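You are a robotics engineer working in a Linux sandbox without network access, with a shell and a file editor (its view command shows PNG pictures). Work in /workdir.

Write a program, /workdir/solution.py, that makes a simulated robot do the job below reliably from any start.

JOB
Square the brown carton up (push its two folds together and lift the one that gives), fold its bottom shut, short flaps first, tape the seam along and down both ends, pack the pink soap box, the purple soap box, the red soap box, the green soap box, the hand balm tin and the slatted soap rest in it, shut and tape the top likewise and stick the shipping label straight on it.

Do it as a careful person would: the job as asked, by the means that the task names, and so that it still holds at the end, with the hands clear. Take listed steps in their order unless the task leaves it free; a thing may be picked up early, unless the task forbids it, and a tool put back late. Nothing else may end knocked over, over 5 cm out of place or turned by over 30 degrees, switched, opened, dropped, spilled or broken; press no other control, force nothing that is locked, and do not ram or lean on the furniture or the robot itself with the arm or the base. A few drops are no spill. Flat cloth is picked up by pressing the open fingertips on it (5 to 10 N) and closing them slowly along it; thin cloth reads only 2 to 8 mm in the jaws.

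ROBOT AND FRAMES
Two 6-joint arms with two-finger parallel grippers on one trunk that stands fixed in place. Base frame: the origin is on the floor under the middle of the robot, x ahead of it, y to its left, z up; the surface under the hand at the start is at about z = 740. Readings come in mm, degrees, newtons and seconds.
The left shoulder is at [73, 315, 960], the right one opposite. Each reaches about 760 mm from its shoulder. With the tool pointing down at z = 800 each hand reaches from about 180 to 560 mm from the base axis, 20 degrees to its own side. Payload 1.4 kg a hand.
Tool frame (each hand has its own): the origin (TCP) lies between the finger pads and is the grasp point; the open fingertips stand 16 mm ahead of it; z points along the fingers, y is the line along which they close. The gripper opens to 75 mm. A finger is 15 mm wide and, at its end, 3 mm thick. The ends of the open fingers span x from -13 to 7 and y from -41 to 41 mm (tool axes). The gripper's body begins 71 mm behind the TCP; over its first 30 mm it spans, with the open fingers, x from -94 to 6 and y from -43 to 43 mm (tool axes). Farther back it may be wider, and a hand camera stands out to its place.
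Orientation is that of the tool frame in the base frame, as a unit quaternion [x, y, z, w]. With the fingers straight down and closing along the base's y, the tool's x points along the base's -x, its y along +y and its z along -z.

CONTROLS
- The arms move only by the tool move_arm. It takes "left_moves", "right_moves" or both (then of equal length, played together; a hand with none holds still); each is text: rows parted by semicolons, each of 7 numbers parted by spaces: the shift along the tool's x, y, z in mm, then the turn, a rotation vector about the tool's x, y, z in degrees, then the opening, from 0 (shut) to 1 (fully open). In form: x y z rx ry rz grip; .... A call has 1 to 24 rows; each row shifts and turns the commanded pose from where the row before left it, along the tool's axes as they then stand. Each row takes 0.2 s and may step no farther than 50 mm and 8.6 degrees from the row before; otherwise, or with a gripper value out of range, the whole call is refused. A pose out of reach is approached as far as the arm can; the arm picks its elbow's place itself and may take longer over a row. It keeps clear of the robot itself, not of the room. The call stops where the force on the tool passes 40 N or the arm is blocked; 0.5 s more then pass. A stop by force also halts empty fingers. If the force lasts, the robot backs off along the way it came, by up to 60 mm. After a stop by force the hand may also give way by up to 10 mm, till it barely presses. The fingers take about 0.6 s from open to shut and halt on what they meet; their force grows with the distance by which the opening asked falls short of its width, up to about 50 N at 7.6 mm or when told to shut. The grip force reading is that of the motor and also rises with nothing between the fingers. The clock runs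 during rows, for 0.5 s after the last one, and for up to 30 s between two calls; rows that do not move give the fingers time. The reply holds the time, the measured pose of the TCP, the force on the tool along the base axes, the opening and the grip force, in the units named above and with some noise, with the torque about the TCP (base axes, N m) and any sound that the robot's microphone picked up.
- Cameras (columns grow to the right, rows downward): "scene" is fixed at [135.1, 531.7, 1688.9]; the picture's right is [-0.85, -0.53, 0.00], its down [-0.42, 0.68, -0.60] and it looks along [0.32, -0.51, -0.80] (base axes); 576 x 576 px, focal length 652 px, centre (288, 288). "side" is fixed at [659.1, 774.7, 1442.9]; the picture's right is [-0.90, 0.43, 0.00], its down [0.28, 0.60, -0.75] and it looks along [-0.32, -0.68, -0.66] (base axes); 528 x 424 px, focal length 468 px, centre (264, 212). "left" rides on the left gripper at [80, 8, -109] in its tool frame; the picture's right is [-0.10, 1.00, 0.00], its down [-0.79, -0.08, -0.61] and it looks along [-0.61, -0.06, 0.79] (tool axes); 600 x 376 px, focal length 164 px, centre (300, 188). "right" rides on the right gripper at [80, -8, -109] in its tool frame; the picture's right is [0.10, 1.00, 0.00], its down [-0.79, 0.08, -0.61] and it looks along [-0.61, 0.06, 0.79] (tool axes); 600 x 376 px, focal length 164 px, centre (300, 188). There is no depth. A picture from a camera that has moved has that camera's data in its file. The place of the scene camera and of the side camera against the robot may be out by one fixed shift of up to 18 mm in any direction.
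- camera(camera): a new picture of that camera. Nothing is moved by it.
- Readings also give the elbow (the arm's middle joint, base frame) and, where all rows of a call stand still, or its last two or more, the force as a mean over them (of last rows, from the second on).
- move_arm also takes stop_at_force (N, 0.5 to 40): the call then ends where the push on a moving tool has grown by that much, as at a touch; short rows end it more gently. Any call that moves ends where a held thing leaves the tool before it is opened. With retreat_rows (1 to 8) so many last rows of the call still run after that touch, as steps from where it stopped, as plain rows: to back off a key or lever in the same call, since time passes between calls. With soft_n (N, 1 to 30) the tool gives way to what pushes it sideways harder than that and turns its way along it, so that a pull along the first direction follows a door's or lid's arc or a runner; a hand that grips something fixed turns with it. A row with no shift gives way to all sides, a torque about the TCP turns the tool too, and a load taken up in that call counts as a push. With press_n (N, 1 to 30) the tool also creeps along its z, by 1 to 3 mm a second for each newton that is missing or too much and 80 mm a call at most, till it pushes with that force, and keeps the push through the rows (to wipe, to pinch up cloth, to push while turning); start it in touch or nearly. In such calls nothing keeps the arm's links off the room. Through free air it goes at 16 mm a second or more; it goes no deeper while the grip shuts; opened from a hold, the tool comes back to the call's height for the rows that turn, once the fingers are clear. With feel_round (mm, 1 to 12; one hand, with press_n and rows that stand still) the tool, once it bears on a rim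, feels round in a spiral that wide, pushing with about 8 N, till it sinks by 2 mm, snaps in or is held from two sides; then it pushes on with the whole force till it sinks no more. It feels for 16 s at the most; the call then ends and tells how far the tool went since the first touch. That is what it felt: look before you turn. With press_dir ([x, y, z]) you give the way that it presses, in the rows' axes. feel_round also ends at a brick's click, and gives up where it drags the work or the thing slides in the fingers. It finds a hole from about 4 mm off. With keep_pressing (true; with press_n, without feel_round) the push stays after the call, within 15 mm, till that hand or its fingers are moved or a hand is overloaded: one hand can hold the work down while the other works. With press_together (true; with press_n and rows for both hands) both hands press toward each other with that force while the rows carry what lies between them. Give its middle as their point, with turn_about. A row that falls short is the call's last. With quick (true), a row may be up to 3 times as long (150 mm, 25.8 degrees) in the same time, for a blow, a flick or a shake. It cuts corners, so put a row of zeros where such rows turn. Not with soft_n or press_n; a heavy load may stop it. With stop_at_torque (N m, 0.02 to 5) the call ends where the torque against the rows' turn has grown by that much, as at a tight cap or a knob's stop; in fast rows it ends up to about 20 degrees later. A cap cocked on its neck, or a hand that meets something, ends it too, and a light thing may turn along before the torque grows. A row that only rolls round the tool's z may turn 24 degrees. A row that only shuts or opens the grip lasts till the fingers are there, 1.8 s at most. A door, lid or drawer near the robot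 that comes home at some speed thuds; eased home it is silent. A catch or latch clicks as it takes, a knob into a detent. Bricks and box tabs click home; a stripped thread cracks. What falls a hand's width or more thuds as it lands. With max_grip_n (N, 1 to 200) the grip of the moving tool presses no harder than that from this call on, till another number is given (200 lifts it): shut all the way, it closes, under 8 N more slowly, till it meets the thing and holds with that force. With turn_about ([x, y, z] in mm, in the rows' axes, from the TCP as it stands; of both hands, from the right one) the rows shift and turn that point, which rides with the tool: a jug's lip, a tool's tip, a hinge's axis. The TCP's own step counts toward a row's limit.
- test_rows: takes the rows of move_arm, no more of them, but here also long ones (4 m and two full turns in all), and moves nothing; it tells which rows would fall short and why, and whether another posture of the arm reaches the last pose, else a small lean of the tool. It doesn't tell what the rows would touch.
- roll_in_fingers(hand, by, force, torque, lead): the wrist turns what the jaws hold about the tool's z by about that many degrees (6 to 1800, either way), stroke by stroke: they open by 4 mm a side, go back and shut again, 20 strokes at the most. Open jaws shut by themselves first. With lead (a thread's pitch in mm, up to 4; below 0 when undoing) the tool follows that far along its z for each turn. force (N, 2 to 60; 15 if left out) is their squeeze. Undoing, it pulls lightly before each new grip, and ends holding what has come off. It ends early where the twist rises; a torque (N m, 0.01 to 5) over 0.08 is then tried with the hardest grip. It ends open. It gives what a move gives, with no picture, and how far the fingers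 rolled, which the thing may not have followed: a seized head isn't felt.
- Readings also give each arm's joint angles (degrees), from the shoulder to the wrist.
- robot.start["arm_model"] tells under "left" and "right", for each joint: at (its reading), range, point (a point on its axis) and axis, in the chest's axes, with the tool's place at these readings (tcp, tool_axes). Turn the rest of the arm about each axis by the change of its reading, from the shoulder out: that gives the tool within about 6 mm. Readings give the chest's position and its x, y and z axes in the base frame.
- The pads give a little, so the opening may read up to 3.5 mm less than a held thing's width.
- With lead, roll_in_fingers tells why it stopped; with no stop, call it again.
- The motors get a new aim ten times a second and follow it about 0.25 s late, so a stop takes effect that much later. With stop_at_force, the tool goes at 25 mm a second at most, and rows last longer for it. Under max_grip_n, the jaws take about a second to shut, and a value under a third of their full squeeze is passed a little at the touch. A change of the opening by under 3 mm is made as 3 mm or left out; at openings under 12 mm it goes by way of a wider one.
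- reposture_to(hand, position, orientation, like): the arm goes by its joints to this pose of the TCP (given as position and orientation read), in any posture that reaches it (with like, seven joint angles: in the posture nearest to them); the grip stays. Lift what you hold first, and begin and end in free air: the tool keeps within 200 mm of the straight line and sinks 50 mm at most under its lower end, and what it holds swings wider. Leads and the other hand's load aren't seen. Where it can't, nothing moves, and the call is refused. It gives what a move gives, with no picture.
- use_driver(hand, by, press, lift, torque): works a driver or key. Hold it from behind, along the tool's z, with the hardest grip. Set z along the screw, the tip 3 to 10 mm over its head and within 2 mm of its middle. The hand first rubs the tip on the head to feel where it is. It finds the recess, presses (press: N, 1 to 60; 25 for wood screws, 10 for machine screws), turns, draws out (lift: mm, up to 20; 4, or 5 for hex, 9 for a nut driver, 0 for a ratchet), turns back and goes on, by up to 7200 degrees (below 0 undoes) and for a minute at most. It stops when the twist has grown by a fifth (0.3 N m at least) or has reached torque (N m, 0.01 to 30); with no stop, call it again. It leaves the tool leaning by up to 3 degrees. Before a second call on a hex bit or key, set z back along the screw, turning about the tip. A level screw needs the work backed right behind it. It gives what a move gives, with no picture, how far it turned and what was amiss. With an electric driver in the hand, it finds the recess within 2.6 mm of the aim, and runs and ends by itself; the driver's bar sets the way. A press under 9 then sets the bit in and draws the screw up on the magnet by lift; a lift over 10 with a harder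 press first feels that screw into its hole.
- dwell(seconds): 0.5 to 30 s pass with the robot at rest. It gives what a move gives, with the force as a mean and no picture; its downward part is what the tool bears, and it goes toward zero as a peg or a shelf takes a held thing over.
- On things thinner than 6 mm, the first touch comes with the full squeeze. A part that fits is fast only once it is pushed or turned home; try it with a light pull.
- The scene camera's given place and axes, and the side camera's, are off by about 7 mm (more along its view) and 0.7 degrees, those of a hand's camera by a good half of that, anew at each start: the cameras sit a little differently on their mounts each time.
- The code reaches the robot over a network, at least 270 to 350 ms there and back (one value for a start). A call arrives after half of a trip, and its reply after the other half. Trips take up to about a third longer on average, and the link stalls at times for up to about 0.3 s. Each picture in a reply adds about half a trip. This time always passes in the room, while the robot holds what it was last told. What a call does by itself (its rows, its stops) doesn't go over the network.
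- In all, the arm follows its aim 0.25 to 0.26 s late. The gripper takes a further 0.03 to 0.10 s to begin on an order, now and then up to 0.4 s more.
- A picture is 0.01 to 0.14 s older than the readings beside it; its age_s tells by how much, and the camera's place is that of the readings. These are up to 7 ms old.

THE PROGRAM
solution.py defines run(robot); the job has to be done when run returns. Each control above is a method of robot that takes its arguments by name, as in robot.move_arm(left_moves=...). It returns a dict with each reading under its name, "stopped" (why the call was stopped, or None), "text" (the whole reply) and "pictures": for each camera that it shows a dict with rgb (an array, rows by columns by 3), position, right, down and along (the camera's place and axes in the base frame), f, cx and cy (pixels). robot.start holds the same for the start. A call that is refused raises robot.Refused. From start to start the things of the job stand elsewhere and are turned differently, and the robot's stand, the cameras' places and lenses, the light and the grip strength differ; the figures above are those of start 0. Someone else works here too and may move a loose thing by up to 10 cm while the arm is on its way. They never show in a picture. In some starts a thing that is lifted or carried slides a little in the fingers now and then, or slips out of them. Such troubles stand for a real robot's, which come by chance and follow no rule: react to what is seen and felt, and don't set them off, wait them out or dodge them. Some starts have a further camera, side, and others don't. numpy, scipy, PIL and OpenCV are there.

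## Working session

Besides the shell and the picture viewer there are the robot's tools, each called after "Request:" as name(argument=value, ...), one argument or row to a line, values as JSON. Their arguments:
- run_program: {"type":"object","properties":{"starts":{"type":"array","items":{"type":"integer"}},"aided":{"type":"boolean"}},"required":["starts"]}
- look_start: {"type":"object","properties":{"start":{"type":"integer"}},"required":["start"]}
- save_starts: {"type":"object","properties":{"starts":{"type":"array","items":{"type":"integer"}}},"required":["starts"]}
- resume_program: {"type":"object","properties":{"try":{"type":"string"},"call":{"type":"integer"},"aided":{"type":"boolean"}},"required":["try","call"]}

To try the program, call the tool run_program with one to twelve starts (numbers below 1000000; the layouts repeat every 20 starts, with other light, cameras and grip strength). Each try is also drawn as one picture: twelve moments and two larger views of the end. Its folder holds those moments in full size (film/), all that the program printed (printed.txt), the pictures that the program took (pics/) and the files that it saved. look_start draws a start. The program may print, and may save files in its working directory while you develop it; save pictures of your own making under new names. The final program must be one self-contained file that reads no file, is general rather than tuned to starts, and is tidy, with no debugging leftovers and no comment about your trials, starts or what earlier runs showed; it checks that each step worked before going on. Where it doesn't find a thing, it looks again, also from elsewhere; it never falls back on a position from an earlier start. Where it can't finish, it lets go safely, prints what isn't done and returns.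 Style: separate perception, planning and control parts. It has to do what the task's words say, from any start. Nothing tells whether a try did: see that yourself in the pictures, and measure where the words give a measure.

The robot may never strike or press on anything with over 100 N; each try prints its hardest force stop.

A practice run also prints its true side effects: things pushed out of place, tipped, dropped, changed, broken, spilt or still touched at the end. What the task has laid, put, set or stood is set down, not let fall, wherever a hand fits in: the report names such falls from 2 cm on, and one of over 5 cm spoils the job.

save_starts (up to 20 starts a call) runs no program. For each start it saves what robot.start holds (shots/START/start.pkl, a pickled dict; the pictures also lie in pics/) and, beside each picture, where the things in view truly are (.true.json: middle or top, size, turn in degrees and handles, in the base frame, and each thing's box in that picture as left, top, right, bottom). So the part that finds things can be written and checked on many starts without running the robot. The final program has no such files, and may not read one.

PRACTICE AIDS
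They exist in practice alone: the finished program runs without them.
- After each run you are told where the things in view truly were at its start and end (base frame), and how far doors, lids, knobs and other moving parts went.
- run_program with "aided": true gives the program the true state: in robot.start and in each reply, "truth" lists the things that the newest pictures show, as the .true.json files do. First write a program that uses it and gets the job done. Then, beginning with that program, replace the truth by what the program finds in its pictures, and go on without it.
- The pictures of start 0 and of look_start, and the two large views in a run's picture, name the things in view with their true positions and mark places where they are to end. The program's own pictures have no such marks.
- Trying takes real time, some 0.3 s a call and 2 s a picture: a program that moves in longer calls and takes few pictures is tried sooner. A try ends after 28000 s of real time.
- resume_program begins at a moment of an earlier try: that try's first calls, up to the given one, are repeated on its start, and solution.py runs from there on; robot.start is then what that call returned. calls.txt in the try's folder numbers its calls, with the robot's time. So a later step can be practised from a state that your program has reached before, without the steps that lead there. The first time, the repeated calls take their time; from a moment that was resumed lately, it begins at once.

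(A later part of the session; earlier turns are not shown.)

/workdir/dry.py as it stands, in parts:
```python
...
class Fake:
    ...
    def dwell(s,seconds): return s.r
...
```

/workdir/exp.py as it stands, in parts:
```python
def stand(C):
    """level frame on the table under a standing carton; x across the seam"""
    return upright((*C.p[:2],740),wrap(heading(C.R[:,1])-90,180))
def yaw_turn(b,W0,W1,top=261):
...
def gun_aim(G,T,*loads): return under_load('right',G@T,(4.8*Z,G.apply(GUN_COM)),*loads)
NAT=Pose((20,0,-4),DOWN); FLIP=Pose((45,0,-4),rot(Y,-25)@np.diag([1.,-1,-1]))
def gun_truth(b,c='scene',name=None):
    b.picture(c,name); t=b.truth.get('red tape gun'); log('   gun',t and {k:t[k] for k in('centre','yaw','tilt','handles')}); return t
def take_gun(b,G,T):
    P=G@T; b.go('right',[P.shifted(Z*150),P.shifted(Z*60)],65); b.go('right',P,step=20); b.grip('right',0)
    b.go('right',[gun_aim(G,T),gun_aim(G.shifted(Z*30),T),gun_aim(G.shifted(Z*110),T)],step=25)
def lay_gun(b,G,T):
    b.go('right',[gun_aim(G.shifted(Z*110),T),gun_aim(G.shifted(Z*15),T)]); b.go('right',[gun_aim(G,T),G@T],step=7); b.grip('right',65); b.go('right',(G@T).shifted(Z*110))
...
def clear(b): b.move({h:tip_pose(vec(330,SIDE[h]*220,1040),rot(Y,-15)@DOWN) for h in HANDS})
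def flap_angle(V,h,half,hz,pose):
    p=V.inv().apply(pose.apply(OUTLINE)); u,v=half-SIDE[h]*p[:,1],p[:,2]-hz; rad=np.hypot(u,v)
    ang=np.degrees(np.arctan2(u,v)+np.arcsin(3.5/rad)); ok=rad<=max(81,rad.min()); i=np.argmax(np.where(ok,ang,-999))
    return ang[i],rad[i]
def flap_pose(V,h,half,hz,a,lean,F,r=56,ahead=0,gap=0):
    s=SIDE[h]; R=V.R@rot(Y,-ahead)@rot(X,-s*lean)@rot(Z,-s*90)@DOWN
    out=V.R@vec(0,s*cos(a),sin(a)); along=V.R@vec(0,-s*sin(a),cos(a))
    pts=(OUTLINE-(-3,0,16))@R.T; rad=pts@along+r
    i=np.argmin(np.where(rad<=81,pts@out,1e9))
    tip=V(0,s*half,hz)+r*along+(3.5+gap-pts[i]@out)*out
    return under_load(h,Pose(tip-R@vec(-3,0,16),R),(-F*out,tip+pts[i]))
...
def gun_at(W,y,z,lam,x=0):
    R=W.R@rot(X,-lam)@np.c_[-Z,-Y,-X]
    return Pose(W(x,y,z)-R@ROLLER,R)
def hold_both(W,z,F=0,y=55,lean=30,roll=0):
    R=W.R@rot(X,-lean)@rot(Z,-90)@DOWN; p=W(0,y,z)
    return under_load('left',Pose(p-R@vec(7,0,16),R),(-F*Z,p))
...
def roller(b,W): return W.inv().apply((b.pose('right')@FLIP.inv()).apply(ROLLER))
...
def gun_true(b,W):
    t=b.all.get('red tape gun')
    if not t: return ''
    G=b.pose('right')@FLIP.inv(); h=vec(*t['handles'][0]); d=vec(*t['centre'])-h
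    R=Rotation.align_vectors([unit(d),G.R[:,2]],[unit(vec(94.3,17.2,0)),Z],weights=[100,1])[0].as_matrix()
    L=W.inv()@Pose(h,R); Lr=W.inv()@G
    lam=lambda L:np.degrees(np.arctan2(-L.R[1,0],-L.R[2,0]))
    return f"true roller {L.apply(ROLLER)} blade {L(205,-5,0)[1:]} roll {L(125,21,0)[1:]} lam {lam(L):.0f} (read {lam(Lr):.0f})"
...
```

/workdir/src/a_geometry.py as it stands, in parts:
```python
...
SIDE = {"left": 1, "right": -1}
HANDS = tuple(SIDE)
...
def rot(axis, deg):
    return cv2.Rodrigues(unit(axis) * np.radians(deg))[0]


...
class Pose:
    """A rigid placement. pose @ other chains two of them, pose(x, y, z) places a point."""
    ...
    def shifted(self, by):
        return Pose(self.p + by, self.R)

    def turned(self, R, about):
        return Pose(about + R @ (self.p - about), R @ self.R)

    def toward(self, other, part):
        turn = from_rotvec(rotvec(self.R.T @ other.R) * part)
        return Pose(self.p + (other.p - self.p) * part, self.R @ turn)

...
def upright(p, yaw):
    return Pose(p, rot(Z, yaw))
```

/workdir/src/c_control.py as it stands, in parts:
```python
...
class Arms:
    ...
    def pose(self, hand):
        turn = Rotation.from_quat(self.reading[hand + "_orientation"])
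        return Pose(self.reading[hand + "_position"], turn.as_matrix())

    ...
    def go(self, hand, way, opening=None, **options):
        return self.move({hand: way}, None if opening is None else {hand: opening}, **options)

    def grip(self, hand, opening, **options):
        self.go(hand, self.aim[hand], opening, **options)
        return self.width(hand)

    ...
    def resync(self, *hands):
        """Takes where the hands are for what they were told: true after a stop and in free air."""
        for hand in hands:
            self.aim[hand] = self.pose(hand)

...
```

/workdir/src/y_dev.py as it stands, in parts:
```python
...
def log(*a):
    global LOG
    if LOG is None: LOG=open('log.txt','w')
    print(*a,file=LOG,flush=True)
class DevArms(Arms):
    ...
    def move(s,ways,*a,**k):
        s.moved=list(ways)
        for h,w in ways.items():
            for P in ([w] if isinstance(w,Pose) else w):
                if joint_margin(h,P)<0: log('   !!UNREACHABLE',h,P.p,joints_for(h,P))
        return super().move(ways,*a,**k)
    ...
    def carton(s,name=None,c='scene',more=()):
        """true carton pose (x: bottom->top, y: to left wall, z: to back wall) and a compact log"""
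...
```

```bash
cd /workdir; cat >> lib1.py <<'E'
FLIP=Pose((45,0,-4),rot(Y,-15)@np.diag([1.,-1,-1]))
def fold_pair(b,V,half,hz,angles,lean,ahead,r=62,most=45,opening=50):
    T=lambda h,a,**k:flap_pose(V,h,half,hz,a,lean(a),0,r=r,ahead=ahead(h,a),**k)
    b.move({h:T(h,0,gap=45).shifted(Z*15) for h in HANDS},{h:opening for h in HANDS})
    b.move({h:T(h,0,gap=22) for h in HANDS})
    lead={h:np.zeros(3) for h in HANDS}; last=0
    tip=lambda P:P(-8,0,16)
    for a in angles:
      for again in range(3):
        lead={h:rot(V.R[:,0],SIDE[h]*(a-last))@lead[h] for h in HANDS}
        b.move({h:[T(h,x).shifted(lead[h]) for x in np.linspace(last,a,3)[1:]] for h in HANDS},step=15); last=a
        m=np.array([flap_angle(V,h,half,hz,b.pose(h)) for h in HANDS])
        log(f'goal {a:.0f} meas',m.ravel(),*[V.R.T@lead[h] for h in HANDS]); b.carton()
        for h in HANDS:
            lead[h]=lead[h]+(tip(T(h,a))-tip(b.pose(h)))*(1 if a<45 else .7)
            lead[h]*=min(1,most/np.linalg.norm(lead[h]))
        if m[:,0].mean()>a-4 or not 30<a<50: break
    return T
def fold_long(b,W,hz):
    T=fold_pair(b,W@upright((0,0,0),-90),81.7,hz,(15,27,34,42,55,70,85,97),lambda a:np.interp(a,(30,65),(29,45)),lambda h,a:(h=='left')*np.interp(a,(20,80),(20,10)))
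    b.dwell(8)
    b.move({h:[T(h,a) for a in (75,55,40)]+[T(h,30,gap=35)] for h in HANDS},step=25)
def unskew(b,*hands):
    for h in hands or HANDS:
        if np.linalg.norm(b.aim[h].p-b.pose(h).p)>4: b.resync(h)
E
cat > exp0.py <<'E'
def run(robot):
    b=DevArms(robot); b.verbose=False
    C=b.carton('a'); W=stand(C) if C else upright((375,-12,740),0)
    W1=upright((410,-40,740),68)
    yaw_turn(b,W,W1); clear(b)
    C=b.carton('b'); W=stand(C) if C else W1
    fold_long(b,W,181.5); C=b.carton('c'); W=stand(C) if C else W1
    G0=upright((403,-332,780),-5); G1=upright((360,-277,780),-85)
    take_gun(b,G0,NAT); lay_gun(b,G1,NAT); t=gun_truth(b,name='g1')
    if t: G1=upright(t['handles'][0],t['yaw'])
    b.go('right',[(G1@NAT).shifted(Z*150).turned(rot(Z,a),G1.p) for a in (0,60,120)])
    take_gun(b,G1,FLIP); gun_truth(b,name='g2')
    top=185
    up=gun_at(W,-140,top-50,10,x=-190)
    mid=G1.shifted(Z*170).toward(up,.4)
    b.go('right',[gun_aim(G,FLIP) for G in (G1.shifted(Z*170),mid,up)],step=30)
    b.go('left',hold_both(W,top+90),68)
    b.go('left',[hold_both(W,top+50),hold_both(W,top+25,10),hold_both(W,top,18)],step=10); b.carton('h')
    b.go('left',hold_both(W,top,24),35); b.grip('left',35)
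    b.go('right',[gun_aim(G,FLIP) for G in (gun_at(W,-155,top-55,5,x=-130),gun_at(W,-155,top-55,0))],step=30); C=b.carton('g3'); log('read',roller(b,W),gun_true(b,stand(C) if C else W))
E
cat lib1.py exp0.py > exp.py; ./mk; python3 dry.py 32 3 | grep -v "goal"
```

```text
opts [(np.float64(-18.0), 'right', -1, np.float64(68.0), 90, 0), (np.float64(-21.7), 'right', -1, np.float64(68.0), -90, 0), (np.float64(-25.6), 'right', -1, np.float64(68.0), 90, 15), (np.float64(-29.3), 'right', -1, np.float64(68.0), -90, -15)]
   !!UNREACHABLE right [ 293.3  -12.  1057. ] [ 54.9  41.9  28.  110.1   0.  -35.1]
   !!UNREACHABLE right [293.3 -12.  997. ] [ 54.9  31.8  59.9  88.3   0.  -35.1]
   !!UNREACHABLE right [ 379.4 -115.8  997. ] [  35.8   15.9   82.6   81.5    0.  -122.2]
   !!UNREACHABLE right [ 379.4 -115.8  982. ] [  35.8   15.7   86.3   78.     0.  -122.2]
   !!UNREACHABLE right [ 379.4 -115.8  982. ] [  35.8   15.7   86.3   78.     0.  -122.2]
   !!UNREACHABLE right [ 379.4 -115.8 1037. ] [  35.8   17.6   71.2   91.3    0.  -122.2]
   gun None
   gun None
read [   9.7 -166.6  143.1]
min arm gap (20, 195.6) min joint margin (-24, 181.4) time 223.8
```

```bash
cd /workdir; ls; wc -l src/*.py lib1.py exp0.py
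```

```text
__pycache__
base.py
dry.py
exp.py
exp0.py
kin.py
lg
lib1.py
mk
old
pics
runs
sh
shots
solution.py
src
start0
tmp
tools.py
   90 src/a_geometry.py
  109 src/b_arm.py
   81 src/c_control.py
   58 src/y_dev.py
  163 lib1.py
   20 exp0.py
  521 total
```

```bash
cd /workdir; cat src/a_geometry.py src/b_arm.py src/c_control.py src/y_dev.py
```

```text
import numpy as np
import cv2
from scipy import ndimage
from scipy.optimize import least_squares
from scipy.spatial.transform import Rotation

# --------------------------------------------------------------------------------------
# Geometry (mm, degrees, newtons; base frame unless said otherwise)
# --------------------------------------------------------------------------------------
X, Y, Z = np.eye(3)
SIDE = {"left": 1, "right": -1}
HANDS = tuple(SIDE)


def vec(*v):
    return np.array(v, float)


def unit(v):
    return np.asarray(v, float) / np.linalg.norm(v)


def sin(deg):
    return np.sin(np.radians(deg))


def cos(deg):
    return np.cos(np.radians(deg))


def wrap(deg, period=360.0):
    return (deg + period / 2) % period - period / 2


def rot(axis, deg):
    return cv2.Rodrigues(unit(axis) * np.radians(deg))[0]


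def rotvec(R):
    return np.degrees(Rotation.from_matrix(R).as_rotvec())


def from_rotvec(v):
    return cv2.Rodrigues(np.radians(np.asarray(v, float)))[0]


def heading(v):
    return np.degrees(np.arctan2(v[1], v[0]))


DOWN = np.diag([-1.0, 1.0, -1.0])


class Pose:
    """A rigid placement. pose @ other chains two of them, pose(x, y, z) places a point."""

    def __init__(self, p=(0, 0, 0), R=None):
        self.p = np.array(p, float)
        self.R = np.eye(3) if R is None else np.array(R, float)

    def __matmul__(self, other):
        return Pose(self.p + self.R @ other.p, self.R @ other.R)

    def __call__(self, *point):
        return self.apply(vec(*point))

    def apply(self, points):
        return np.asarray(points, float) @ self.R.T + self.p

    def inv(self):
        return Pose(-self.R.T @ self.p, self.R.T)

    def shifted(self, by):
        return Pose(self.p + by, self.R)

    def turned(self, R, about):
        return Pose(about + R @ (self.p - about), R @ self.R)

    def toward(self, other, part):
        turn = from_rotvec(rotvec(self.R.T @ other.R) * part)
        return Pose(self.p + (other.p - self.p) * part, self.R @ turn)

    @property
    def yaw(self):
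        return heading(self.R[:, 0])


def upright(p, yaw):
    return Pose(p, rot(Z, yaw))


# --------------------------------------------------------------------------------------
# The arms' build
# --------------------------------------------------------------------------------------
UPPER_ARM, FOREARM, FOREARM_RISE, WRIST_LINK = 264.0, 245.0, 60.0, 74.0
TCP_FROM_WRIST = vec(44, 0, 166)
FINGERTIP = 16.0
FULL_OPENING = 75.0
# azimuth, shoulder, elbow, wrist pitch, wrist swing, roll
JOINT_LOW = vec(-140, -88, 2, -86, -88, -118)
JOINT_HIGH = vec(140, 118, 175, 86, 88, 118)
JOINT_STIFFNESS = vec(300, 300, 300, 15, 14, 11)
TOOL_AT_ZERO = np.array([[0, 0, 1], [0, 1, 0], [-1, 0, 0]], float)


def arm_base(hand):
    return vec(60, 300 * SIDE[hand], 960)


def joints_for(hand, pose):
    """The joint angles that give this tool pose, or None beyond the arm's length."""
    wrist = pose.apply(-TCP_FROM_WRIST) - arm_base(hand)
    azimuth = heading(wrist)
    R = rot(Z, -azimuth) @ pose.R
    swing = np.degrees(np.arcsin(np.clip(R[1, 2], -1, 1)))
    pitch = heading((R[0, 2], -R[2, 2]))
    out = np.hypot(*wrist[:2]) - 20 - WRIST_LINK * cos(pitch)
    up = wrist[2] + WRIST_LINK * sin(pitch)
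    fore, span = np.hypot(FOREARM, FOREARM_RISE), np.hypot(out, up)
    if not 40 < span < UPPER_ARM + fore - 3:
        return None
    bend = np.arccos((UPPER_ARM ** 2 + span ** 2 - fore ** 2) / (2 * UPPER_ARM * span))
    upper = heading((out, up)) + np.degrees(bend)
    lower = heading((out - UPPER_ARM * cos(upper), up - UPPER_ARM * sin(upper)))
    lower -= heading((FOREARM, FOREARM_RISE))
    roll = heading(((rot(Y, pitch) @ rot(Z, swing) @ TOOL_AT_ZERO).T @ R)[:, 0])
    return vec(azimuth, 90 - upper, upper - lower, pitch + lower, swing, roll)


def arm_chain(hand, q):
    """The tool pose, and a point and the direction of each joint's axis."""
    frame = Pose(arm_base(hand))
    links = ((vec(0, 0, 0), Z, q[0]), (vec(20, 0, 0), Y, q[1] - 90), (vec(UPPER_ARM, 0, 0), Y, q[2]),
             (vec(FOREARM, 0, FOREARM_RISE), Y, q[3]), (vec(WRIST_LINK, 0, 0), Z, q[4]),
             (vec(0, 0, 0), X, q[5]))
    points, axes = [], []
    for offset, axis, angle in links:
        frame = frame @ Pose(offset, rot(axis, angle))
        points.append(frame.p)
        axes.append(frame.R @ axis)
    return frame @ Pose(R=TOOL_AT_ZERO) @ Pose(TCP_FROM_WRIST), np.array(points), np.array(axes)


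def joint_margin(hand, pose):
    """Degrees left to the nearest joint stop; below zero where the pose is out of reach."""
    q = joints_for(hand, pose)
    return -99.0 if q is None else min((q - JOINT_LOW).min(), (JOINT_HIGH - q).min())


def under_load(hand, pose, *loads):
    """What to command so that the soft arm rests at pose while it exerts loads: (force, point)."""
    q = joints_for(hand, pose)
    if q is None:
        return pose
    _, points, axes = arm_chain(hand, q)
    torque = sum(np.cross(axes, at - points) @ np.asarray(force, float) for force, at in loads) / 1000
    return arm_chain(hand, q + np.degrees(torque / JOINT_STIFFNESS))[0]


def tip_pose(point, R):
    """The tool pose that puts the middle between the fingertips at this point."""
    return Pose(point - FINGERTIP * R[:, 2], R)


def hand_balls(opening):
    """Balls (x, y, z, radius) in the tool frame that cover a hand with its camera."""
    balls = [(80, 0, -109, 24), (45, 0, -109, 9), (15, 0, -109, 9), (-44, 0, -120, 33), (-44, 0, -160, 36)]
    balls += [(x, y, -86, 18) for x in (-79, -56, -32, -9) for y in (-28, 0, 28)]
    for side in (1, -1):
        for x, y, z, r in ((2, 1.5, 13, 3), (-7, 1.5, 13, 3), (1, 3, 0, 6), (-11, 3, 0, 6), (-2, 6, -20, 9),
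                           (-22, 6, -20, 9), (-5, 11, -44, 13), (-32, 11, -44, 13), (-8, 12, -62, 13),
                           (-45, 12, -62, 13), (-82, 10, -64, 12)):
            balls.append((x, side * (opening / 2 + y), z, r))
    return np.array(balls, float)


def arm_balls(hand, pose, opening):
    """Balls in the base frame that cover the hand, the wrist and the forearm."""
    balls = hand_balls(opening)
    balls[:, :3] = pose.apply(balls[:, :3])
    q = joints_for(hand, pose)
    if q is None:
        return balls
    _, points, axes = arm_chain(hand, q)
    wrist = [(*(points[4] + 58 * axes[4]), 42), (*points[3], 48), (*points[2], 55)]
    fore = [(*(points[2] + (points[3] - points[2]) * part), 42) for part in (0.25, 0.5, 0.75)]
    return np.vstack([balls, wrist, fore])


def box_gap(balls, centre, size):
    """The least distance between the balls and a box; centre is the box's pose."""
    beyond = np.abs(centre.inv().apply(balls[:, :3])) - np.asarray(size) / 2
    distance = np.linalg.norm(np.maximum(beyond, 0), axis=1) + np.minimum(beyond.max(axis=1), 0)
    return (distance - balls[:, 3]).min()


def ball_gap(a, b):
    return (np.linalg.norm(a[:, None, :3] - b[None, :, :3], axis=2) - a[:, None, 3] - b[None, :, 3]).min()


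# --------------------------------------------------------------------------------------
# Control
# --------------------------------------------------------------------------------------
class Trouble(Exception):
    """A step didn't work."""


class Arms:
    """Moves the hands through poses in the base frame and keeps their readings."""

    def __init__(self, robot):
        self.robot = robot
        self.reading = robot.start
        self.aim = {hand: self.pose(hand) for hand in HANDS}
        self.opening = {hand: min(self.width(hand), FULL_OPENING) for hand in HANDS}

    def pose(self, hand):
        turn = Rotation.from_quat(self.reading[hand + "_orientation"])
        return Pose(self.reading[hand + "_position"], turn.as_matrix())

    def tip(self, hand):
        return self.pose(hand)(0, 0, FINGERTIP)

    def force(self, hand):
        return vec(*self.reading[hand + "_ft_force"])

    def width(self, hand):
        return self.reading[hand + "_gripper_width"]

    def move(self, ways, openings=None, step=40.0, turn=8.0, **options):
        """Leads each hand through its list of poses, in time with the other. False if it was stopped."""
        ways = {hand: [way] if isinstance(way, Pose) else list(way) for hand, way in ways.items()}
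        self.opening.update(openings or {})
        rows = {hand: [] for hand in ways}
        last = {hand: self.aim[hand] for hand in ways}
        for goals in zip(*ways.values()):
            legs = [(hand, last[hand], goal) for hand, goal in zip(ways, goals)]
            count = max(max(np.linalg.norm(b.p - a.p) / step, np.linalg.norm(rotvec(a.R.T @ b.R)) / turn)
                        for _, a, b in legs)
            count = max(1, int(np.ceil(count - 1e-6)))
            for hand, a, b in legs:
                rows[hand] += [a.toward(b, (i + 1) / count) for i in range(count)]
                last[hand] = b
        for first in range(0, len(next(iter(rows.values()))), 24):
            moves = {hand + "_moves": self._rows(hand, rows[hand][first:first + 24]) for hand in ways}
            self._take(self.robot.move_arm(**moves, **options))
            if self.reading["stopped"] or "out of reach" in self.reading["text"]:
                self.resync(*ways)
                return False
        return True

    def go(self, hand, way, opening=None, **options):
        return self.move({hand: way}, None if opening is None else {hand: opening}, **options)

    def grip(self, hand, opening, **options):
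        self.go(hand, self.aim[hand], opening, **options)
        return self.width(hand)

    def dwell(self, seconds):
        self._take(self.robot.dwell(seconds=seconds))

    def resync(self, *hands):
        """Takes where the hands are for what they were told: true after a stop and in free air."""
        for hand in hands:
            self.aim[hand] = self.pose(hand)

    def picture(self, camera):
        return self.robot.camera(camera=camera)["pictures"][camera]

    def _take(self, reading):
        self.reading = reading

    def _rows(self, hand, poses):
        rows = []
        for pose in poses:
            leg = self.aim[hand].inv() @ pose
            rows.append(" ".join(f"{v:.4f}" for v in (*leg.p, *rotvec(leg.R), self.opening[hand] / FULL_OPENING)))
            self.aim[hand] = pose
        return ";".join(rows)


import pickle, time, traceback
np.set_printoptions(precision=1,suppress=True,linewidth=250)
LOG=None
def log(*a):
    global LOG
    if LOG is None: LOG=open('log.txt','w')
    print(*a,file=LOG,flush=True)
class DevArms(Arms):
    n=0; verbose=True; truth=None; npic=0
    def __init__(s,robot):
        super().__init__(robot); s.truth={t['name']:t for t in robot.start.get('truth',[])}; s.all=dict(s.truth)
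    def _take(s,r):
        s.reading=r; s.n+=1
        with open('rec.pkl','ab') as f: pickle.dump(dict(n=s.n,aim={h:(s.aim[h].p,s.aim[h].R) for h in HANDS},**{k:v for k,v in r.items() if k not in('pictures','truth')}),f)
        extra=[l for l in r['text'].split('\n') if not l.startswith(('time_s','left_','right_','chest','stops so far','left joints','right joints'))]
        if s.verbose:
            for h in s.moved: s.show(h)
        if extra: log(f'   TEXT[{s.n}]',[e[:200] for e in extra])
    moved=HANDS
    def show(s,h,tag=''):
        P=s.pose(h); A=s.aim[h]
        log(f"[{s.n}]{tag} {h[0]} t={s.reading['time_s']} p={P.p} e={P.p-A.p} r={rotvec(P.R@A.R.T)} F={s.force(h)} w={s.width(h)}")
    def move(s,ways,*a,**k):
        s.moved=list(ways)
        for h,w in ways.items():
            for P in ([w] if isinstance(w,Pose) else w):
                if joint_margin(h,P)<0: log('   !!UNREACHABLE',h,P.p,joints_for(h,P))
        return super().move(ways,*a,**k)
    def dwell(s,t): s.moved=HANDS; super().dwell(t)
    def picture(s,c,name=None):
        r=s.robot.camera(camera=c); s.n+=1; s.npic+=1
        s.truth={t['name']:t for t in r.get('truth',[])}; s.all.update(s.truth)
        name=name or f'p{s.n:03d}_{c}'
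        pickle.dump(dict(r,state={k:v for k,v in s.reading.items() if k not in('pictures','truth')}),open(name+'.pkl','wb'))
        return r['pictures'][c]
    def see(s,name=None,c='scene'):
        s.picture(c,name); T=s.truth
        log(f'   [{s.n}] carton',name or '',' '.join((''.join(w[0] for w in k[13:].split()).upper() or 'pose')+'='+str(round(v['now']) if 'now' in v else (v.get('centre'),v.get('yaw'),v.get('tilt'))) for k,v in sorted(T.items()) if 'carton' in k and 'inside' not in k))
    def carton(s,name=None,c='scene',more=()):
        """true carton pose (x: bottom->top, y: to left wall, z: to back wall) and a compact log"""
        s.picture(c,name); T=dict(s.truth)
        for k in more: s.picture(k,name and name+k[:2]); T.update(s.truth)
        A=[];B=[]
        W={'front':(0,-81.7),'back':(0,81.7),'left':(111.7,0),'right':(-111.7,0)}
        for w,(y,z) in W.items():
            t=T.get('brown carton' if w=='front' else f'brown carton {w} wall')
            if t: A.append((0,y,z)); B.append(t['centre'])
            for e,k in (('bottom',-1),('top',1)):
                t=T.get(f'brown carton {w} {e} flap')
                if t: A.append((k*(46.5 if y else 50.5),y,z)); B.append(t['pivot'])
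        A=np.array(A,float);B=np.array(B,float); C=None; txt=''
        if len(A)>=3:
            R=Rotation.align_vectors(B-B.mean(0),A-A.mean(0))[0].as_matrix(); C=Pose(B.mean(0)-R@A.mean(0),R)
            txt=f"p={C.p} yaw={wrap(heading(R[:,1])-90):.1f} th={heading((-R[2,0],R[2,2]))and np.degrees(np.arctan2(-R[2,0],R[2,2])):.0f} roll={np.degrees(np.arcsin(R[2,1])):.0f} res={np.abs(C.apply(A)-B).max():.0f}"
        s.flaps={''.join(w[0] for w in k[13:].split()).upper():v['now'] for k,v in sorted(T.items()) if 'carton' in k and 'now' in v}
        log(f'   [{s.n}] carton',name or '',txt,' '.join(f'{k}={v:.0f}' for k,v in s.flaps.items() if abs(v)>=1 and k not in('BW','RW')))
        return C
```

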